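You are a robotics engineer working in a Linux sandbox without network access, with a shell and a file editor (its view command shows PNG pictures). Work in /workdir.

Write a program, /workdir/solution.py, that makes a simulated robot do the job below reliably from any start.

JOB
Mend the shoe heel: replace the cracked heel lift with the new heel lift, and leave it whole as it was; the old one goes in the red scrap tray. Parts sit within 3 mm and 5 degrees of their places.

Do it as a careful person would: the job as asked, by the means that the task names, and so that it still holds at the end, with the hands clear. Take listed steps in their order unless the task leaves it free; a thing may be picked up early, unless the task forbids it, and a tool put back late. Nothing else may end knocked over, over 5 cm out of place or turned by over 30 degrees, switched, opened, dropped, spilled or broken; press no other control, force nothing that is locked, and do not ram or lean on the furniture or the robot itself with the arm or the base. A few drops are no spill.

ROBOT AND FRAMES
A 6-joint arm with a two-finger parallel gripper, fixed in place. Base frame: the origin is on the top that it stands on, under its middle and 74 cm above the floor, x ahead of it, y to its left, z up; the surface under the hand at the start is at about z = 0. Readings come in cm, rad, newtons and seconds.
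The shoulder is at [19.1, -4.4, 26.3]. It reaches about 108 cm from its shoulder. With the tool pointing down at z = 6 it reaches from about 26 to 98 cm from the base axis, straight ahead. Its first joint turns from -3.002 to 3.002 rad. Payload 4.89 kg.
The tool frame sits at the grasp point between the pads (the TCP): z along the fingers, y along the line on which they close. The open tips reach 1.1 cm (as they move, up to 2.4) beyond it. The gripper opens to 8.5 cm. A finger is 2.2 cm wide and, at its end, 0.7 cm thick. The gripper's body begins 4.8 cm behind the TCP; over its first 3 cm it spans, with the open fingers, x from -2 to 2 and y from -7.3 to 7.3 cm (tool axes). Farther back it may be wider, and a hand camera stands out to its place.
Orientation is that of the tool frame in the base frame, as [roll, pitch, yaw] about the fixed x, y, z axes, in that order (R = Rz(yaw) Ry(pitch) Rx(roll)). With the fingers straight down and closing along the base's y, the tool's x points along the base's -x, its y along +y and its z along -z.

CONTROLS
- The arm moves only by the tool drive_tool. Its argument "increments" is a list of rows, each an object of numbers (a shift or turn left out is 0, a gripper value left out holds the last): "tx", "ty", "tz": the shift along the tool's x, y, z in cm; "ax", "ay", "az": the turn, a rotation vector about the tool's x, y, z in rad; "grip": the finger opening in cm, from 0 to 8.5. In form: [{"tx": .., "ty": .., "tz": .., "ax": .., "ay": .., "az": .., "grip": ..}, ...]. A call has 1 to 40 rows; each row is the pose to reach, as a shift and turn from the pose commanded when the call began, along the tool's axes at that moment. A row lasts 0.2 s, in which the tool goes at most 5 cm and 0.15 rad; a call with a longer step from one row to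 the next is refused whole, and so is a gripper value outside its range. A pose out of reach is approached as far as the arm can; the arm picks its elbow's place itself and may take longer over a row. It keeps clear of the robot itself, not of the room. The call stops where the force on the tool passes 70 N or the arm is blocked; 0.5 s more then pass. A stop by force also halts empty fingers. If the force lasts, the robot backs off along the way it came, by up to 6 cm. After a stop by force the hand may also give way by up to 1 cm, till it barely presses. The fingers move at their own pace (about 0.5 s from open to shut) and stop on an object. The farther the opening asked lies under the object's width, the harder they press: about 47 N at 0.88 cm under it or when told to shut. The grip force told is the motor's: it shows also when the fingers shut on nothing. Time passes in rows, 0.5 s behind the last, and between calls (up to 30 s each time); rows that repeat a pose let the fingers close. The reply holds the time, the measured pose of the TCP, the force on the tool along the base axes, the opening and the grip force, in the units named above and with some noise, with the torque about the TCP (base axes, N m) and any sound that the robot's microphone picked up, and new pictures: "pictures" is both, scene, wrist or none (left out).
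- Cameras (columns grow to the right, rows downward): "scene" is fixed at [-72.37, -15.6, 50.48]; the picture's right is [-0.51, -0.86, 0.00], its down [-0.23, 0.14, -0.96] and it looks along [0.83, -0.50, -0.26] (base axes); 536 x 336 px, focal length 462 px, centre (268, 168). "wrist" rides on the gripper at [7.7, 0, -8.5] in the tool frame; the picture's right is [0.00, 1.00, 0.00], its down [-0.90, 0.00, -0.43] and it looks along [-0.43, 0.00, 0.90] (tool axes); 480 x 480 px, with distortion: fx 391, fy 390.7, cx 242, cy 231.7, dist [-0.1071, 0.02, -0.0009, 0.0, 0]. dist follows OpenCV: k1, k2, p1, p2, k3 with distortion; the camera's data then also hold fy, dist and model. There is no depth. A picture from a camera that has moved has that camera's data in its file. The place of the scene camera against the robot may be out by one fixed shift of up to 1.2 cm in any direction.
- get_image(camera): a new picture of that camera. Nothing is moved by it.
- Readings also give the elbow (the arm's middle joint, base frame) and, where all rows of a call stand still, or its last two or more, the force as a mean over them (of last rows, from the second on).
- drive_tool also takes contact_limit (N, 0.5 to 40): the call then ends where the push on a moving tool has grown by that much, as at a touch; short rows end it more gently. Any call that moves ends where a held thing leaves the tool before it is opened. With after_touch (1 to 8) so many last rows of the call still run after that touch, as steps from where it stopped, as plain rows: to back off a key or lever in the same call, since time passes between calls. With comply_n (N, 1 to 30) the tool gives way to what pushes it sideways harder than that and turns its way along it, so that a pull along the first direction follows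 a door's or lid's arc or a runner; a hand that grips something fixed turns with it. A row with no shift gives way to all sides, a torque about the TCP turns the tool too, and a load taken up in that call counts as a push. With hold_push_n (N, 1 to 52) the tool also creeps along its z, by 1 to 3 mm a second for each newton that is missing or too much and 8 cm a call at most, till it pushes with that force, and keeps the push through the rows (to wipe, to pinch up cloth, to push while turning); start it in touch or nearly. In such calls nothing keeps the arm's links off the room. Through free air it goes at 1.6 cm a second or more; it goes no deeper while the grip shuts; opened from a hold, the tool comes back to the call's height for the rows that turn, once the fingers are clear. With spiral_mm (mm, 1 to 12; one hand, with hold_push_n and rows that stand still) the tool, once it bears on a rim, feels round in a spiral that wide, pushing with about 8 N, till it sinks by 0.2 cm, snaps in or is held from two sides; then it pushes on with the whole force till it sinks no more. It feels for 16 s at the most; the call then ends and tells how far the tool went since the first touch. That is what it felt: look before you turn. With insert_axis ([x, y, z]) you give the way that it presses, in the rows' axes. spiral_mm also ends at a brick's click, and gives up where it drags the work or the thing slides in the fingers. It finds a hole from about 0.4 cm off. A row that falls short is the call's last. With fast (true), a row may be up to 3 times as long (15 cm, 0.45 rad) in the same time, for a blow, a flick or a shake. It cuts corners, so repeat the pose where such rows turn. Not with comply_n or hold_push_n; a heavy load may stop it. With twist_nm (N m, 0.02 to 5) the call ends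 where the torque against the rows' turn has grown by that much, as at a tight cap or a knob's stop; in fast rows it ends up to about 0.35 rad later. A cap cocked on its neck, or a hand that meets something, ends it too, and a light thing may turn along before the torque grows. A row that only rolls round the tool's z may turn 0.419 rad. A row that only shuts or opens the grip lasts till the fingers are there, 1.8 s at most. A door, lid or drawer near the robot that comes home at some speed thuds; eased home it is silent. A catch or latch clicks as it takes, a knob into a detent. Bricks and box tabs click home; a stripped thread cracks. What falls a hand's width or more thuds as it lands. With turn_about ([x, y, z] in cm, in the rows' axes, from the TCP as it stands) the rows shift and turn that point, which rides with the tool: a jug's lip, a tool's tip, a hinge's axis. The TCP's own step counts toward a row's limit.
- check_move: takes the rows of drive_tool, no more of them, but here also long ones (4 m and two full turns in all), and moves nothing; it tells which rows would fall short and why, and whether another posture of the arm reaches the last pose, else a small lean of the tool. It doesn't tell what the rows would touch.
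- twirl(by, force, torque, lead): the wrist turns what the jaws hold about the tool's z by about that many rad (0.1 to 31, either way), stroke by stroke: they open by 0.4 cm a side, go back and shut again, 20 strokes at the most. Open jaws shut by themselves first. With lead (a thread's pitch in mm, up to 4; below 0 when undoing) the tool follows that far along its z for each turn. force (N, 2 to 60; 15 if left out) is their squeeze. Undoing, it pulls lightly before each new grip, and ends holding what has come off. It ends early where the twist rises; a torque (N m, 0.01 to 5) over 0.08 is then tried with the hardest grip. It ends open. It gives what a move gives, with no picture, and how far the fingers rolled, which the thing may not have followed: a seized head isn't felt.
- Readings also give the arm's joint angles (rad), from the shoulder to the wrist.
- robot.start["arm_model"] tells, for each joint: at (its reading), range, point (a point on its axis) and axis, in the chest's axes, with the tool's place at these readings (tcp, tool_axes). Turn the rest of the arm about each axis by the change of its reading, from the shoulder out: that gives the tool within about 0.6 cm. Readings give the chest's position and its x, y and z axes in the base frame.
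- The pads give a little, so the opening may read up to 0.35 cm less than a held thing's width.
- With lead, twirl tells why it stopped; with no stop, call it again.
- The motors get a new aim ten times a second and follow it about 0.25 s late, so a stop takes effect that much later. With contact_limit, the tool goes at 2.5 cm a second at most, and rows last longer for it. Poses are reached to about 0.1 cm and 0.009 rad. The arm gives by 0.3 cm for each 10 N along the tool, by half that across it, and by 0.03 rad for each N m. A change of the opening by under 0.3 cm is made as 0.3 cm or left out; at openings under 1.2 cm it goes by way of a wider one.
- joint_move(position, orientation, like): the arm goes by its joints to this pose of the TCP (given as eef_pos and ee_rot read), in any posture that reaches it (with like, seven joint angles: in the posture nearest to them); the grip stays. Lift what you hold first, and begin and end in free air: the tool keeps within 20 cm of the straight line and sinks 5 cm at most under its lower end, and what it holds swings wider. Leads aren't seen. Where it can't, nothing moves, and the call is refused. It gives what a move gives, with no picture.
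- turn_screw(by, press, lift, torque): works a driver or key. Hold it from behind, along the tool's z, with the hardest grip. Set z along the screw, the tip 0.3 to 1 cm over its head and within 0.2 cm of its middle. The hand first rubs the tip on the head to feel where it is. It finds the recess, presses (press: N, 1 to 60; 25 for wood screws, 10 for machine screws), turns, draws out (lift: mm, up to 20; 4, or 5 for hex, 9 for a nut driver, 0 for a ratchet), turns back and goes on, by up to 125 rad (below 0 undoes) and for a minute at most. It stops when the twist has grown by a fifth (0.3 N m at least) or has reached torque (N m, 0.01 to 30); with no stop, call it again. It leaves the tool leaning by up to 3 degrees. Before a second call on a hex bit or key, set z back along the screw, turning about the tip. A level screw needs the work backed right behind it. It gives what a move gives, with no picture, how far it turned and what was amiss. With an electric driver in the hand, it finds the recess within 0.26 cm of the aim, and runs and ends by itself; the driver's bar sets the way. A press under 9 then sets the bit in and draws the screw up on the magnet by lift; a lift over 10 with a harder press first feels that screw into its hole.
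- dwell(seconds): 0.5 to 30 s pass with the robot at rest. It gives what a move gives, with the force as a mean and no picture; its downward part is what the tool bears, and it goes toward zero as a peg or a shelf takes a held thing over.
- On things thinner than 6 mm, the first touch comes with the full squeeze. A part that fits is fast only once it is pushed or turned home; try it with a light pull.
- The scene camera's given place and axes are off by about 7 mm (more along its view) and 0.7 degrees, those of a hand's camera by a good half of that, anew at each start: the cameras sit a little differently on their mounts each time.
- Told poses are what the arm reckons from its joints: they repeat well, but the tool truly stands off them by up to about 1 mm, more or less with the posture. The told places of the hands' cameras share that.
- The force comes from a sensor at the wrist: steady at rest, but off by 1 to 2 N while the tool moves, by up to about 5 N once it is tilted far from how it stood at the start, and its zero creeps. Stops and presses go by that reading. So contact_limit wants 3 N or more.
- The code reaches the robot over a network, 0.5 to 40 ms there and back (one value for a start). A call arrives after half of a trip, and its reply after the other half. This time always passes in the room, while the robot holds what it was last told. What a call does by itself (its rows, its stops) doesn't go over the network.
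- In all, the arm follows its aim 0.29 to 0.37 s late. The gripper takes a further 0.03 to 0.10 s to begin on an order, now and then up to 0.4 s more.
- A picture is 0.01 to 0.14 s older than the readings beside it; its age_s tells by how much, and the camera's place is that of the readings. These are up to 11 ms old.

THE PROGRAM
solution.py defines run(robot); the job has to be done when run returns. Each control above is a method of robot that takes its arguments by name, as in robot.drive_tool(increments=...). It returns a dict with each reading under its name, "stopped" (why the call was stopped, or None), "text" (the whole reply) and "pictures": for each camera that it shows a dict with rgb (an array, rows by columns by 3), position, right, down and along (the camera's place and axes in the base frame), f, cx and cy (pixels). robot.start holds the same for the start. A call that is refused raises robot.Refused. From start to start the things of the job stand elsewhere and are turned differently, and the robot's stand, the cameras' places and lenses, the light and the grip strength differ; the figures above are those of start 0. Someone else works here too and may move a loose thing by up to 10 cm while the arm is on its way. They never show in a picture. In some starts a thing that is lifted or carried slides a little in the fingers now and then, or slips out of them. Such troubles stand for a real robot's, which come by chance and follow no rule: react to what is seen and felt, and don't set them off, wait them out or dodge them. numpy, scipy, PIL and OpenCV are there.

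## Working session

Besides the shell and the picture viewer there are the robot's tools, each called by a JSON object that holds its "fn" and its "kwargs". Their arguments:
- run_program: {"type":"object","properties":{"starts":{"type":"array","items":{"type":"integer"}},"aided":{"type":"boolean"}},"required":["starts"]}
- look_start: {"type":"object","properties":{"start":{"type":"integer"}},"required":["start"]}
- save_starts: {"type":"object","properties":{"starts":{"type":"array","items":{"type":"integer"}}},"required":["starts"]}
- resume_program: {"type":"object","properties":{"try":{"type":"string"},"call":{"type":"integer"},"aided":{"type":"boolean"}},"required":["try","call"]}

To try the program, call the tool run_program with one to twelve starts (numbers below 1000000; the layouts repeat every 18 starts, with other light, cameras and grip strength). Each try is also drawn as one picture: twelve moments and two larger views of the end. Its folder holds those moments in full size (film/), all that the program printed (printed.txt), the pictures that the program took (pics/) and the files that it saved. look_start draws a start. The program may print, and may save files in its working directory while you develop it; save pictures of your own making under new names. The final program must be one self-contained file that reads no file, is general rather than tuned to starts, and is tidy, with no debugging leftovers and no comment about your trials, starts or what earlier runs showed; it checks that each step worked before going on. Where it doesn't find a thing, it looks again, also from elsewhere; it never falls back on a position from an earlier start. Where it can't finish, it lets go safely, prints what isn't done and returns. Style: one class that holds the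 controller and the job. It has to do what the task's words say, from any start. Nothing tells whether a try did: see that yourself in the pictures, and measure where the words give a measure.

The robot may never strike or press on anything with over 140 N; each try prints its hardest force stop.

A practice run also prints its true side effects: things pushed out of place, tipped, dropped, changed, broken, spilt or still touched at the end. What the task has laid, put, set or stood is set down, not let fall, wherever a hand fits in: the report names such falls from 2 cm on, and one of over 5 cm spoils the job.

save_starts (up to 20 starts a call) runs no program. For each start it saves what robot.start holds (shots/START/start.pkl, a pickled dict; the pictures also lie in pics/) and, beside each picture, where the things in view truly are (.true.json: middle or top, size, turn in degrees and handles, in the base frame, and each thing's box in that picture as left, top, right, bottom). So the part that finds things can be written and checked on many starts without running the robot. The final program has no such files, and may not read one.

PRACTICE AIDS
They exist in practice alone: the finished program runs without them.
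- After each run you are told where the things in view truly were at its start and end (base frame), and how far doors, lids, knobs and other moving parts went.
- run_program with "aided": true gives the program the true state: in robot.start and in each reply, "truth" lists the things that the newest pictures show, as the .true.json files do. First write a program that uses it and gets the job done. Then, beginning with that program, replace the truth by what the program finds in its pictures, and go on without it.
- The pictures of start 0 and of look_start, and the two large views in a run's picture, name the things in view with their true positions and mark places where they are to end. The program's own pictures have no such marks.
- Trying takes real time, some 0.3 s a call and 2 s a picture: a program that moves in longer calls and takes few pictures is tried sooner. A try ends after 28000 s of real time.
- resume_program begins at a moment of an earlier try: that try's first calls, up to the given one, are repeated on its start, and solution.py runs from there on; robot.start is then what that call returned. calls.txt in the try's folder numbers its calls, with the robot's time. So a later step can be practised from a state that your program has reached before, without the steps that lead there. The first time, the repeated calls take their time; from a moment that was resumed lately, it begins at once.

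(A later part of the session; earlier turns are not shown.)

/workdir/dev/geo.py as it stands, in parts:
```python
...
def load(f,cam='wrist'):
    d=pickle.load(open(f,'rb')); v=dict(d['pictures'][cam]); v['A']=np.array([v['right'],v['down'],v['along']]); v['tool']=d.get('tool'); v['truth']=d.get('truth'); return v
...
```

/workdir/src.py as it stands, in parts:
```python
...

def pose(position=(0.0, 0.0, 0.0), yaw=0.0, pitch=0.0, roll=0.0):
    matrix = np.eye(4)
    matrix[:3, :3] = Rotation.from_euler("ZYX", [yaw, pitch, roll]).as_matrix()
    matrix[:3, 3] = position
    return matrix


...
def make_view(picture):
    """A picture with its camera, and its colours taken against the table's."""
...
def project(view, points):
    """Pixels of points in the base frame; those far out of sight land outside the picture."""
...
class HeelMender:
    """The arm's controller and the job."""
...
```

{"fn": "run_program", "kwargs": {"starts": [124,125,126,127,128,129,130,131,132,133,134,135], "aided": false}}

```text
start 124: the program ran to its end; ended at 410 s after 222 calls; force stops 0; side effects: none; picture: runs/047_start124/film.png
truly, at the start (base frame, cm): new heel lift middle [63.8, -27.1, 14.5], turned 35.0 degrees; pale heel lift middle [70.7, -50.8, 27.3], turned -135.0 degrees; dark heel lift middle [70.7, -50.8, 28.3], turned -135.0 degrees; black rubber heel tip middle [70.7, -50.8, 29.3], turned -135.0 degrees; cracked heel lift middle [70.7, -50.8, 26.3], turned -135.0 degrees; heel scrap top [64.6, -42.3, 14.4], turned 33.0 degrees
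truly, at the end (base frame, cm): new heel lift middle [70.7, -50.8, 26.3], turned -135.0 degrees; pale heel lift middle [70.7, -50.8, 27.3], turned -135.0 degrees; dark heel lift middle [70.7, -50.8, 28.3], turned -135.0 degrees; black rubber heel tip middle [70.7, -50.8, 29.3], turned -135.0 degrees; cracked heel lift middle [64.7, -42.3, 14.9], turned -57.0 degrees; heel scrap top [64.6, -42.3, 14.4], turned 33.0 degrees; red scrap tray middle [64.6, -42.3, 15.2], turned 33.0 degrees; leaflet middle [84.6, -68.6, 27.3], turned -147.0 degrees
The heel is mended and the cracked lift lies in the scrap tray.

start 125: the program ran to its end; ended at 409 s after 215 calls; force stops 0; side effects: none; picture: runs/047_start125/film.png
truly, at the start (base frame, cm): new heel lift middle [77.3, -25.2, 14.5], turned 101.0 degrees; pale heel lift middle [63.6, -43.7, 27.3], turned -135.0 degrees; dark heel lift middle [63.6, -43.7, 28.3], turned -135.0 degrees; black rubber heel tip middle [63.6, -43.7, 29.3], turned -135.0 degrees; cracked heel lift middle [63.6, -43.7, 26.3], turned -135.0 degrees; heel scrap top [44.1, -48.4, 14.4], turned -135.0 degrees
truly, at the end (base frame, cm): new heel lift middle [63.6, -43.7, 26.3], turned -135.0 degrees; pale heel lift middle [63.7, -43.7, 27.3], turned -134.0 degrees; dark heel lift middle [63.7, -43.7, 28.3], turned -135.0 degrees; black rubber heel tip middle [63.6, -43.7, 29.3], turned -135.0 degrees; cracked heel lift middle [43.8, -48.0, 14.9], turned -75.0 degrees; heel scrap top [44.1, -48.4, 14.4], turned -135.0 degrees; leaflet middle [80.9, -55.6, 27.3], turned -117.0 degrees; red scrap tray middle [44.1, -48.4, 15.2], turned -135.0 degrees
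The heel is mended and the cracked lift lies in the scrap tray.

start 126: the program ran to its end; ended at 541 s after 282 calls; force stops 0; side effects: none; picture: runs/047_start126/film.png
truly, at the start (base frame, cm): new heel lift middle [23.6, -54.1, 0.5], turned 148.0 degrees; pale heel lift middle [30.9, -60.9, 13.3], turned -90.0 degrees; dark heel lift middle [30.9, -60.9, 14.3], turned -90.0 degrees; black rubber heel tip middle [30.9, -60.9, 15.3], turned -90.0 degrees; cracked heel lift middle [30.9, -60.9, 12.3], turned -90.0 degrees; heel scrap top [20.4, -78.0, 0.4], turned -90.0 degrees; letter o type middle [21.3, -27.7, 2.0], turned -90.0 degrees; letter e type middle [26.7, -27.7, 2.0], turned -90.0 degrees; letter m type middle [21.3, -22.3, 2.0], turned -90.0 degrees
truly, at the end (base frame, cm): new heel lift middle [30.9, -60.9, 12.3], turned -90.0 degrees; pale heel lift middle [30.9, -60.9, 13.3], turned -90.0 degrees; dark heel lift middle [30.9, -60.9, 14.3], turned -90.0 degrees; black rubber heel tip middle [30.9, -60.9, 15.3], turned -90.0 degrees; cracked heel lift middle [19.9, -78.1, 0.9], turned -30.0 degrees; heel scrap top [20.4, -78.0, 0.4], turned -90.0 degrees; leaflet middle [51.5, -60.3, 13.3], turned -74.0 degrees; red scrap tray middle [20.4, -78.0, 1.2], turned -90.0 degrees
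Setback: the new heel lift has shifted in the fingers.
Setback: the pale heel lift left the fingers.
The heel is mended and the cracked lift lies in the scrap tray.

start 127: the program ran to its end; ended at 456 s after 236 calls; force stops 0; side effects: none; picture: runs/047_start127/film.png
truly, at the start (base frame, cm): new heel lift middle [80.1, -30.2, 14.5], turned -119.0 degrees; pale heel lift middle [70.7, -43.7, 27.3], turned -135.0 degrees; dark heel lift middle [70.7, -43.7, 28.3], turned -135.0 degrees; black rubber heel tip middle [70.7, -43.7, 29.3], turned -135.0 degrees; cracked heel lift middle [70.7, -43.7, 26.3], turned -135.0 degrees; heel scrap top [51.2, -48.4, 14.4], turned -135.0 degrees
truly, at the end (base frame, cm): new heel lift middle [70.7, -43.7, 26.3], turned -134.0 degrees; pale heel lift middle [70.7, -43.6, 27.3], turned -135.0 degrees; dark heel lift middle [70.7, -43.7, 28.3], turned -135.0 degrees; black rubber heel tip middle [70.7, -43.7, 29.3], turned -135.0 degrees; cracked heel lift middle [50.7, -48.2, 14.9], turned -75.0 degrees; heel scrap top [51.2, -48.4, 14.4], turned -135.0 degrees; leaflet middle [77.7, -63.4, 27.3], turned -133.0 degrees; red scrap tray middle [51.2, -48.4, 15.2], turned -135.0 degrees
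Setback: the pale heel lift is not where it was.
The heel is mended and the cracked lift lies in the scrap tray.

start 128: the program ran to its end; ended at 420 s after 211 calls; force stops 0; side effects: none; picture: runs/047_start128/film.png
truly, at the start (base frame, cm): new heel lift middle [46.1, -35.2, 0.5], turned 81.0 degrees; pale heel lift middle [64.9, -28.3, 13.3], turned -45.0 degrees; dark heel lift middle [64.9, -28.3, 14.3], turned -45.0 degrees; black rubber heel tip middle [64.9, -28.3, 15.3], turned -45.0 degrees; cracked heel lift middle [64.9, -28.3, 12.3], turned -45.0 degrees; heel scrap top [69.6, -47.8, 0.4], turned -45.0 degrees
truly, at the end (base frame, cm): new heel lift middle [64.9, -28.3, 12.3], turned -45.0 degrees; pale heel lift middle [64.9, -28.3, 13.3], turned -45.0 degrees; dark heel lift middle [64.9, -28.3, 14.3], turned -45.0 degrees; black rubber heel tip middle [64.9, -28.3, 15.3], turned -45.0 degrees; cracked heel lift middle [69.1, -48.1, 0.9], turned 15.0 degrees; heel scrap top [69.6, -47.8, 0.4], turned -45.0 degrees; leaflet middle [78.1, -8.6, 13.3], turned -40.0 degrees; red scrap tray middle [69.6, -47.8, 1.2], turned -45.0 degrees
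The heel is mended and the cracked lift lies in the scrap tray.

start 129: the program ran to its end; ended at 499 s after 271 calls; force stops 0; side effects: none; picture: runs/047_start129/film.png
truly, at the start (base frame, cm): new heel lift middle [19.9, -46.0, 0.5], turned -168.0 degrees; pale heel lift middle [30.9, -60.9, 13.3], turned -90.0 degrees; dark heel lift middle [30.9, -60.9, 14.3], turned -90.0 degrees; black rubber heel tip middle [30.9, -60.9, 15.3], turned -90.0 degrees; cracked heel lift middle [30.9, -60.9, 12.3], turned -90.0 degrees; heel scrap top [20.4, -78.0, 0.4], turned -90.0 degrees; leaflet middle [54.0, -64.8, 13.3], turned -89.0 degrees; letter s type middle [32.1, -27.7, 2.0], turned -90.0 degrees; letter e type middle [26.7, -27.7, 2.0], turned -90.0 degrees; letter o type middle [21.3, -27.7, 2.0], turned -90.0 degrees; letter l type middle [37.5, -22.3, 2.0], turned -90.0 degrees; type board middle [29.4, -25.0, 0.6], turned -90.0 degrees; blank type space middle [32.1, -22.3, 1.8], turned -90.0 degrees
truly, at the end (base frame, cm): new heel lift middle [30.9, -60.9, 12.3], turned -90.0 degrees; pale heel lift middle [30.9, -60.9, 13.3], turned -90.0 degrees; dark heel lift middle [30.9, -60.9, 14.3], turned -90.0 degrees; black rubber heel tip middle [30.9, -60.9, 15.3], turned -90.0 degrees; cracked heel lift middle [19.9, -78.1, 0.9], turned -30.0 degrees; heel scrap top [20.4, -78.0, 0.4], turned -90.0 degrees; leaflet middle [54.0, -64.8, 13.3], turned -89.0 degrees; red scrap tray middle [20.4, -78.0, 1.2], turned -90.0 degrees
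Setback: the pale heel lift left the fingers.
Setback: the pale heel lift left the fingers.
Setback: the pale heel lift left the fingers.
The heel is mended and the cracked lift lies in the scrap tray.

start 130: the program ran to its end; ended at 463 s after 231 calls; force stops 0; side effects: none; picture: runs/047_start130/film.png
truly, at the start (base frame, cm): new heel lift middle [49.4, -22.2, 0.5], turned -117.0 degrees; pale heel lift middle [57.9, -28.3, 13.3], turned -45.0 degrees; dark heel lift middle [57.9, -28.3, 14.3], turned -45.0 degrees; black rubber heel tip middle [57.9, -28.3, 15.3], turned -45.0 degrees; cracked heel lift middle [57.9, -28.3, 12.3], turned -45.0 degrees; heel scrap top [62.5, -47.8, 0.4], turned -45.0 degrees; leaflet middle [72.0, -10.5, 13.3], turned -47.0 degrees
truly, at the end (base frame, cm): new heel lift middle [57.8, -28.3, 12.3], turned -45.0 degrees; pale heel lift middle [57.8, -28.3, 13.3], turned -45.0 degrees; dark heel lift middle [57.8, -28.3, 14.3], turned -45.0 degrees; black rubber heel tip middle [57.9, -28.3, 15.3], turned -45.0 degrees; cracked heel lift middle [62.2, -48.2, 0.9], turned 12.0 degrees; heel scrap top [62.5, -47.8, 0.4], turned -45.0 degrees; leaflet middle [72.0, -10.5, 13.3], turned -47.0 degrees; red scrap tray middle [62.5, -47.8, 1.2], turned -45.0 degrees
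The heel is mended and the cracked lift lies in the scrap tray.

start 131: the program ran to its end; ended at 436 s after 215 calls; force stops 0; side effects: none; picture: runs/047_start131/film.png
truly, at the start (base frame, cm): new heel lift middle [53.0, -18.9, 14.5], turned -152.0 degrees; pale heel lift middle [67.2, -33.1, 27.3], turned -135.0 degrees; dark heel lift middle [67.2, -33.1, 28.3], turned -135.0 degrees; black rubber heel tip middle [67.2, -33.1, 29.3], turned -135.0 degrees; cracked heel lift middle [67.2, -33.1, 26.3], turned -135.0 degrees; heel scrap top [47.7, -37.8, 14.4], turned -135.0 degrees
truly, at the end (base frame, cm): new heel lift middle [67.2, -33.1, 26.3], turned -135.0 degrees; pale heel lift middle [67.1, -33.1, 27.3], turned -135.0 degrees; dark heel lift middle [67.2, -33.1, 28.3], turned -135.0 degrees; black rubber heel tip middle [67.2, -33.1, 29.3], turned -135.0 degrees; cracked heel lift middle [47.2, -37.5, 14.9], turned -75.0 degrees; heel scrap top [47.7, -37.8, 14.4], turned -135.0 degrees; leaflet middle [76.8, -53.8, 27.3], turned -134.0 degrees; red scrap tray middle [47.7, -37.8, 15.2], turned -135.0 degrees
The heel is mended and the cracked lift lies in the scrap tray.

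start 132: the program ran to its end; ended at 545 s after 280 calls; force stops 0; side effects: none; picture: runs/047_start132/film.png
truly, at the start (base frame, cm): new heel lift middle [57.1, -17.0, 14.5], turned -168.0 degrees; pale heel lift middle [70.7, -29.5, 27.3], turned -135.0 degrees; dark heel lift middle [70.7, -29.5, 28.3], turned -135.0 degrees; black rubber heel tip middle [70.7, -29.5, 29.3], turned -135.0 degrees; cracked heel lift middle [70.7, -29.5, 26.3], turned -135.0 degrees; heel scrap top [51.2, -34.2, 14.4], turned -135.0 degrees
truly, at the end (base frame, cm): new heel lift middle [70.7, -29.6, 26.3], turned -135.0 degrees; pale heel lift middle [70.7, -29.6, 27.3], turned -135.0 degrees; dark heel lift middle [70.7, -29.6, 28.3], turned -135.0 degrees; black rubber heel tip middle [70.7, -29.5, 29.3], turned -135.0 degrees; cracked heel lift middle [50.8, -33.8, 14.9], turned -75.0 degrees; heel scrap top [51.2, -34.2, 14.4], turned -135.0 degrees; leaflet middle [83.7, -44.4, 27.3], turned -147.0 degrees; red scrap tray middle [51.2, -34.2, 15.2], turned -135.0 degrees
Setback: the pale heel lift left the fingers.
Setback: the pale heel lift left the fingers.
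The heel is mended and the cracked lift lies in the scrap tray.

start 133: the program ran to its end; ended at 505 s after 263 calls; force stops 0; side effects: none; picture: runs/047_start133/film.png
truly, at the start (base frame, cm): new heel lift middle [57.1, -40.4, 14.5], turned -62.0 degrees; pale heel lift middle [67.2, -47.2, 27.3], turned -135.0 degrees; dark heel lift middle [67.2, -47.2, 28.3], turned -135.0 degrees; black rubber heel tip middle [67.2, -47.2, 29.3], turned -135.0 degrees; cracked heel lift middle [67.2, -47.2, 26.3], turned -135.0 degrees; heel scrap top [47.7, -51.9, 14.4], turned -135.0 degrees
truly, at the end (base frame, cm): new heel lift middle [67.2, -47.2, 26.3], turned -135.0 degrees; pale heel lift middle [67.2, -47.2, 27.3], turned -135.0 degrees; dark heel lift middle [67.2, -47.2, 28.3], turned -135.0 degrees; black rubber heel tip middle [67.2, -47.2, 29.3], turned -135.0 degrees; cracked heel lift middle [47.2, -51.6, 14.9], turned -75.0 degrees; heel scrap top [47.7, -51.9, 14.4], turned -135.0 degrees; leaflet middle [74.8, -64.8, 27.3], turned -142.0 degrees; red scrap tray middle [47.7, -51.9, 15.2], turned -135.0 degrees
Setback: the rubber heel tip left the fingers.
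Setback: the new heel lift left the fingers.
Setback: the dark heel lift left the fingers.
The heel is mended and the cracked lift lies in the scrap tray.

start 134: the program ran to its end; ended at 414 s after 214 calls; force stops 0; side effects: none; picture: runs/047_start134/film.png
truly, at the start (base frame, cm): new heel lift middle [63.7, -28.2, 14.5], turned -1.0 degrees; pale heel lift middle [67.2, -40.2, 27.3], turned -135.0 degrees; dark heel lift middle [67.2, -40.2, 28.3], turned -135.0 degrees; black rubber heel tip middle [67.2, -40.2, 29.3], turned -135.0 degrees; cracked heel lift middle [67.2, -40.2, 26.3], turned -135.0 degrees; heel scrap top [47.7, -44.8, 14.4], turned -135.0 degrees; red scrap tray middle [47.7, -44.8, 15.2], turned -135.0 degrees
truly, at the end (base frame, cm): new heel lift middle [67.2, -40.2, 26.3], turned -135.0 degrees; pale heel lift middle [67.2, -40.2, 27.3], turned -135.0 degrees; dark heel lift middle [67.2, -40.2, 28.3], turned -135.0 degrees; black rubber heel tip middle [67.2, -40.2, 29.3], turned -135.0 degrees; cracked heel lift middle [47.3, -44.5, 14.9], turned -75.0 degrees; heel scrap top [47.7, -44.8, 14.4], turned -135.0 degrees; leaflet middle [76.0, -60.4, 27.3], turned -153.0 degrees; red scrap tray middle [47.7, -44.8, 15.2], turned -135.0 degrees
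The heel is mended and the cracked lift lies in the scrap tray.

start 135: the program ran to its end; ended at 421 s after 219 calls; force stops 0; side effects: none; picture: runs/047_start135/film.png
truly, at the start (base frame, cm): new heel lift middle [63.1, -36.2, 14.5], turned -179.0 degrees; pale heel lift middle [67.2, -47.2, 27.3], turned -135.0 degrees; dark heel lift middle [67.2, -47.2, 28.3], turned -135.0 degrees; black rubber heel tip middle [67.2, -47.2, 29.3], turned -135.0 degrees; cracked heel lift middle [67.2, -47.2, 26.3], turned -135.0 degrees; heel scrap top [47.7, -51.9, 14.4], turned -135.0 degrees
truly, at the end (base frame, cm): new heel lift middle [67.2, -47.2, 26.3], turned -134.0 degrees; pale heel lift middle [67.2, -47.2, 27.3], turned -135.0 degrees; dark heel lift middle [67.2, -47.2, 28.3], turned -134.0 degrees; black rubber heel tip middle [67.2, -47.2, 29.3], turned -135.0 degrees; cracked heel lift middle [47.3, -51.6, 14.9], turned -75.0 degrees; heel scrap top [47.7, -51.9, 14.4], turned -135.0 degrees; leaflet middle [83.6, -66.6, 27.3], turned -130.0 degrees; red scrap tray middle [47.7, -51.9, 15.2], turned -135.0 degrees
The heel is mended and the cracked lift lies in the scrap tray.
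```

View /workdir/runs/046_start112/film.png

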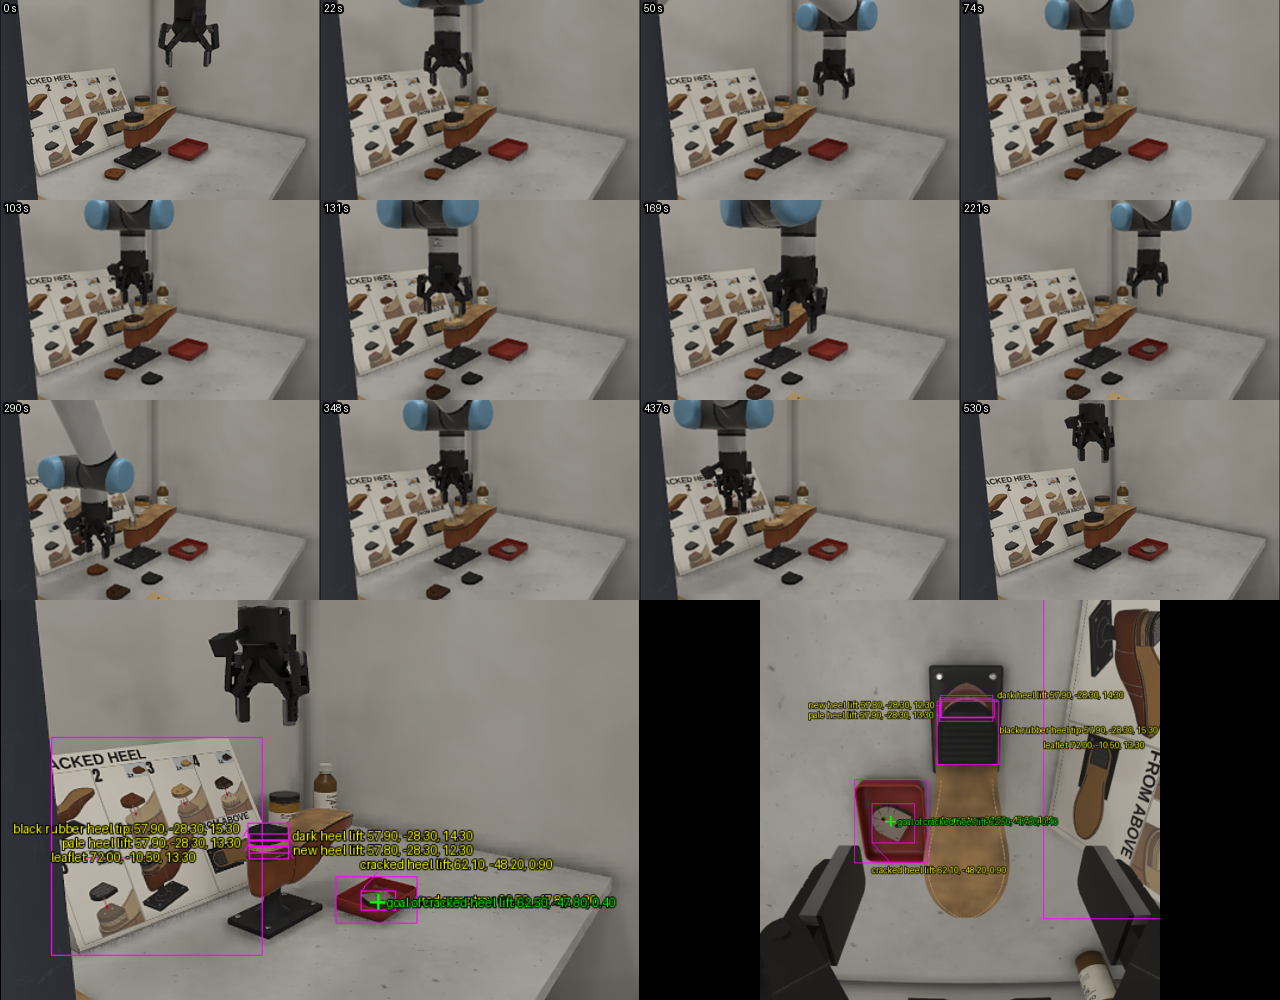

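```bash
cd /workdir && python3 - <<'EOF'
import sys,glob,pickle,os; sys.path.insert(0,'/workdir/dev')
from lib import *
HeelMender.shoe_hints=lambda s:[]
tiles={}
for run in ('029_start76','027_start70','026_start59','027_start65','029_start75','030_start78','030_start80','031_start83'):
    for f in sorted(glob.glob('runs/%s/v*.pkl'%run)):
        d=pickle.load(open(f,'rb'))
        if not d['job']['held']: continue
        for t in d['truth'] or []:
            if d['job']['held'] in t['name'] and 'centre' in t and 'tip' not in t['name']:
                key=(run,t['name'][:4],t.get('tilt',0)>90)
                if key not in tiles and abs(t.get('tilt',0)-90)>80:
                    im=d['pictures']['wrist']['rgb'][190:400,135:345,::-1]
                    tiles[key]=np.clip(im*1.4,0,255).astype(np.uint8)
pairs=[(k,tiles[k],tiles[(k[0],k[1],False)]) for k in tiles if k[2] and (k[0],k[1],False) in tiles]
print([p[0] for p in pairs])
cv2.imwrite('view/flip.png',np.hstack([np.vstack([b,a]) for k,a,b in pairs[:6]]))
EOF
```

```text
[]Traceback (most recent call last):
  File "<stdin>", line 17, in <module>
    return _nx.concatenate(arrs, 1, dtype=dtype, casting=casting)
           ~~~~~~~~~~~~~~~^^^^^^^^^^^^^^^^^^^^^^^^^^^^^^^^^^^^^^^
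ValueError: need at least one array to concatenate
```

View /workdir/view/flip.png

```text
The path /workdir/view/flip.png does not exist. Please provide a valid path.
```

```bash
cd /workdir && grep -cE "(pale|dark|new) heel lift.*tilt 1[78][0-9]" runs/*/log.txt | grep -v ':0' | tr '\n' ' '; echo; ls runs/*/v004.pkl | cut -d/ -f2 | tr '\n' ' ' | cut -c1-1100; echo; grep -nE "TRUTH (pale|dark)|TRUE IN HAND" runs/029_start76/log.txt | cut -c1-110 | head -30
```

```text
runs/013_start13/log.txt:1 runs/016_start21/log.txt:1 runs/016_start23/log.txt:2 runs/016_start31/log.txt:1 runs/021_start48/log.txt:2 runs/022_start57/log.txt:2 runs/024_start54/log.txt:2 runs/025_start54/log.txt:2 runs/026_start59/log.txt:5 runs/026_start61/log.txt:4 runs/026_start62/log.txt:2 runs/026_start69/log.txt:5 runs/027_start63/log.txt:4 runs/027_start65/log.txt:2 runs/027_start66/log.txt:4 runs/027_start67/log.txt:1 runs/027_start70/log.txt:7 runs/029_start71/log.txt:3 runs/029_start72/log.txt:2 runs/029_start74/log.txt:1 runs/029_start75/log.txt:2 runs/029_start76/log.txt:5 runs/030_start77/log.txt:3 runs/030_start78/log.txt:1 runs/030_start79/log.txt:5 runs/030_start80/log.txt:2 runs/030_start82/log.txt:1 runs/031_start83/log.txt:7 runs/031_start84/log.txt:1 runs/031_start85/log.txt:5 runs/031_start86/log.txt:9 runs/031_start87/log.txt:2 runs/032_start91/log.txt:2 runs/032_start93/log.txt:3 
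009_start16 014_start16 017_start36 017_start37 017_start49 017_start51 018_start37 018_start49 020_start38 020_start49 020_start51 021_start45 021_start46 021_start47 021_start48 021_start49 021_start50 022_start49 022_start52 022_start54 022_start55 022_start56 022_start57 023_start55 024_start54 025_start54 026_start58 026_start59 026_start60 026_start61 026_start69 027_start63 027_start64 027_start65 027_start66 027_start67 027_start70 028_start64 029_start71 029_start72 029_start73 029_start74 029_start75 029_start76 030_start77 030_start78 030_start79 030_start80 030_start81 030_start82 031_start83 031_start84 031_start85 031_start86 031_start87 031_start88 032_start89 032_start91 032_start92 032_start93 041_start1002 041_start1008 041_start1014 041_start1015 041_start1021 041_start1029 041_start1031 041_start1041 041_start1084 044_start104 044_start109 044_start37 

4:  4     5      TRUTH pale heel lift B[57.90 -28.30 13.80|-45.0 0.0 0.0] tilt 0
5:  4     5      TRUTH dark heel lift B[57.90 -28.30 14.80|-45.0 0.0 0.0] tilt 0
48: 57    90      TRUTH pale heel lift S[-0.08 0.09 13.84|-0.2 0.0 0.0] tilt 0
49: 57    90      TRUTH dark heel lift S[-0.08 0.09 14.84|-0.2 0.0 0.0] tilt 0
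561:737  1385     TRUTH pale heel lift S[-0.01 0.02 13.84|-0.2 0.0 0.0] tilt 180
562:737  1385     TRUE IN HAND B[-0.74 0.03 -1.85|0.2 -0.0 0.4] tilt 178
575:746  1413     TRUTH pale heel lift S[0.06 0.09 13.84|-0.2 0.0 0.0] tilt 180
576:746  1413     TRUE IN HAND B[-0.77 0.07 -1.76|-0.2 -3.1 -0.0] tilt 179
581:754  1431      TRUTH dark heel lift S[-11.74 4.02 1.04|-0.2 0.0 0.0] tilt 180
605:773  1470      TRUTH dark heel lift S[-11.74 3.88 1.04|-0.2 0.0 0.0] tilt 180
623:789  1507     TRUE IN HAND B[-0.65 0.03 -1.30|-0.3 0.4 0.1] tilt 180
629:794  1517      TRUTH dark heel lift S[-0.01 0.02 14.84|-0.2 0.0 0.0] tilt 180
639:804  1545     TRUE IN HAND B[-0.74 -0.01 -1.38|-0.1 0.0 0.1] tilt 0
```

```bash
cd /workdir && python3 - <<'EOF'
import sys,glob,pickle,os; sys.path.insert(0,'/workdir/dev')
from lib import *
import lib
HeelMender.shoe_hints=lambda s:[]
best_={}
for run in ('029_start76','027_start70','026_start59','031_start83','031_start86','030_start79','031_start85'):
    for f in sorted(glob.glob('runs/%s/v*.pkl'%run)):
        d=pickle.load(open(f,'rb')); p=d['pictures']['wrist']
        for t in d['truth'] or []:
            if 'heel lift' in t['name'] and 'crack' not in t['name'] and 'centre' in t and abs(t.get('tilt',0)-90)>85 and t['centre'][2]-d['job']['shoe'][2,3]<1 if d['job']['shoe'] is not None and 'centre' in t else False:
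                dist=np.linalg.norm(np.subtract(t['centre'],p['position']))
                key=(run,t['name'][:4],t.get('tilt',0)>90)
                if dist<17 and (key not in best_ or dist<best_[key][0]):
                    v=make_view(p); c=project(v,np.array([t['centre']]))[0].astype(int)
                    im=p['rgb'][max(c[1]-100,0):c[1]+100,max(c[0]-100,0):c[0]+100,::-1]
                    if im.shape[:2]==(200,200): best_[key]=(dist,np.clip(im*1.4,0,255).astype(np.uint8))
print(sorted(best_))
up={k[1]:v for k,v in best_.items() if not k[2]}
fl=[k for k in sorted(best_) if k[2] and k[1] in up][:7]
print(fl)
cv2.imwrite('view/flip.png',np.hstack([np.vstack([best_.get((k[0],k[1],False),up[k[1]])[1],best_[k][1]]) for k in fl]))
EOF
```

```text
[('026_start59', 'dark', True), ('027_start70', 'dark', True), ('027_start70', 'new ', False), ('027_start70', 'pale', True), ('029_start76', 'dark', True), ('030_start79', 'dark', True), ('030_start79', 'new ', False), ('030_start79', 'pale', True), ('031_start83', 'dark', True), ('031_start83', 'new ', False), ('031_start83', 'pale', True), ('031_start85', 'dark', True), ('031_start85', 'new ', False), ('031_start85', 'pale', False)]
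[('027_start70', 'pale', True), ('030_start79', 'pale', True), ('031_start83', 'pale', True)]
```

View /workdir/view/flip.png

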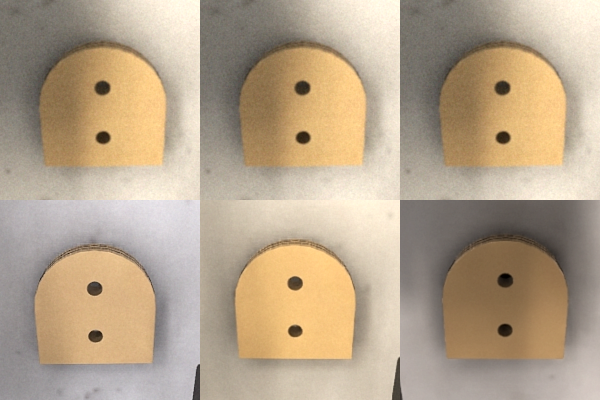

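```bash
cd /workdir && cmp solution.py src.py && cmp solution.py runs/047_start135/solution.py && cmp solution.py runs/046_start112/solution.py && echo same; grep -nE "open\(|pickle|truth|imwrite|TODO" solution.py; grep -c '^class ' solution.py; cat runs/04[67]_*/printed.txt | sed -E 's/the (rubber heel tip|[a-z]+ heel lift)/PART/' | sort | uniq -c; grep -l "left the fingers" runs/04[67]_*/printed.txt | wc -l
```

```text
same
2
      1 Setback: PART did not go on the pins.
      1 Setback: PART has shifted in the fingers.
      1 Setback: PART is not where it was.
     14 Setback: PART left the fingers.
      2 Setback: PART was not gripped.
     24 The heel is mended and the cracked lift lies in the scrap tray.
9
```

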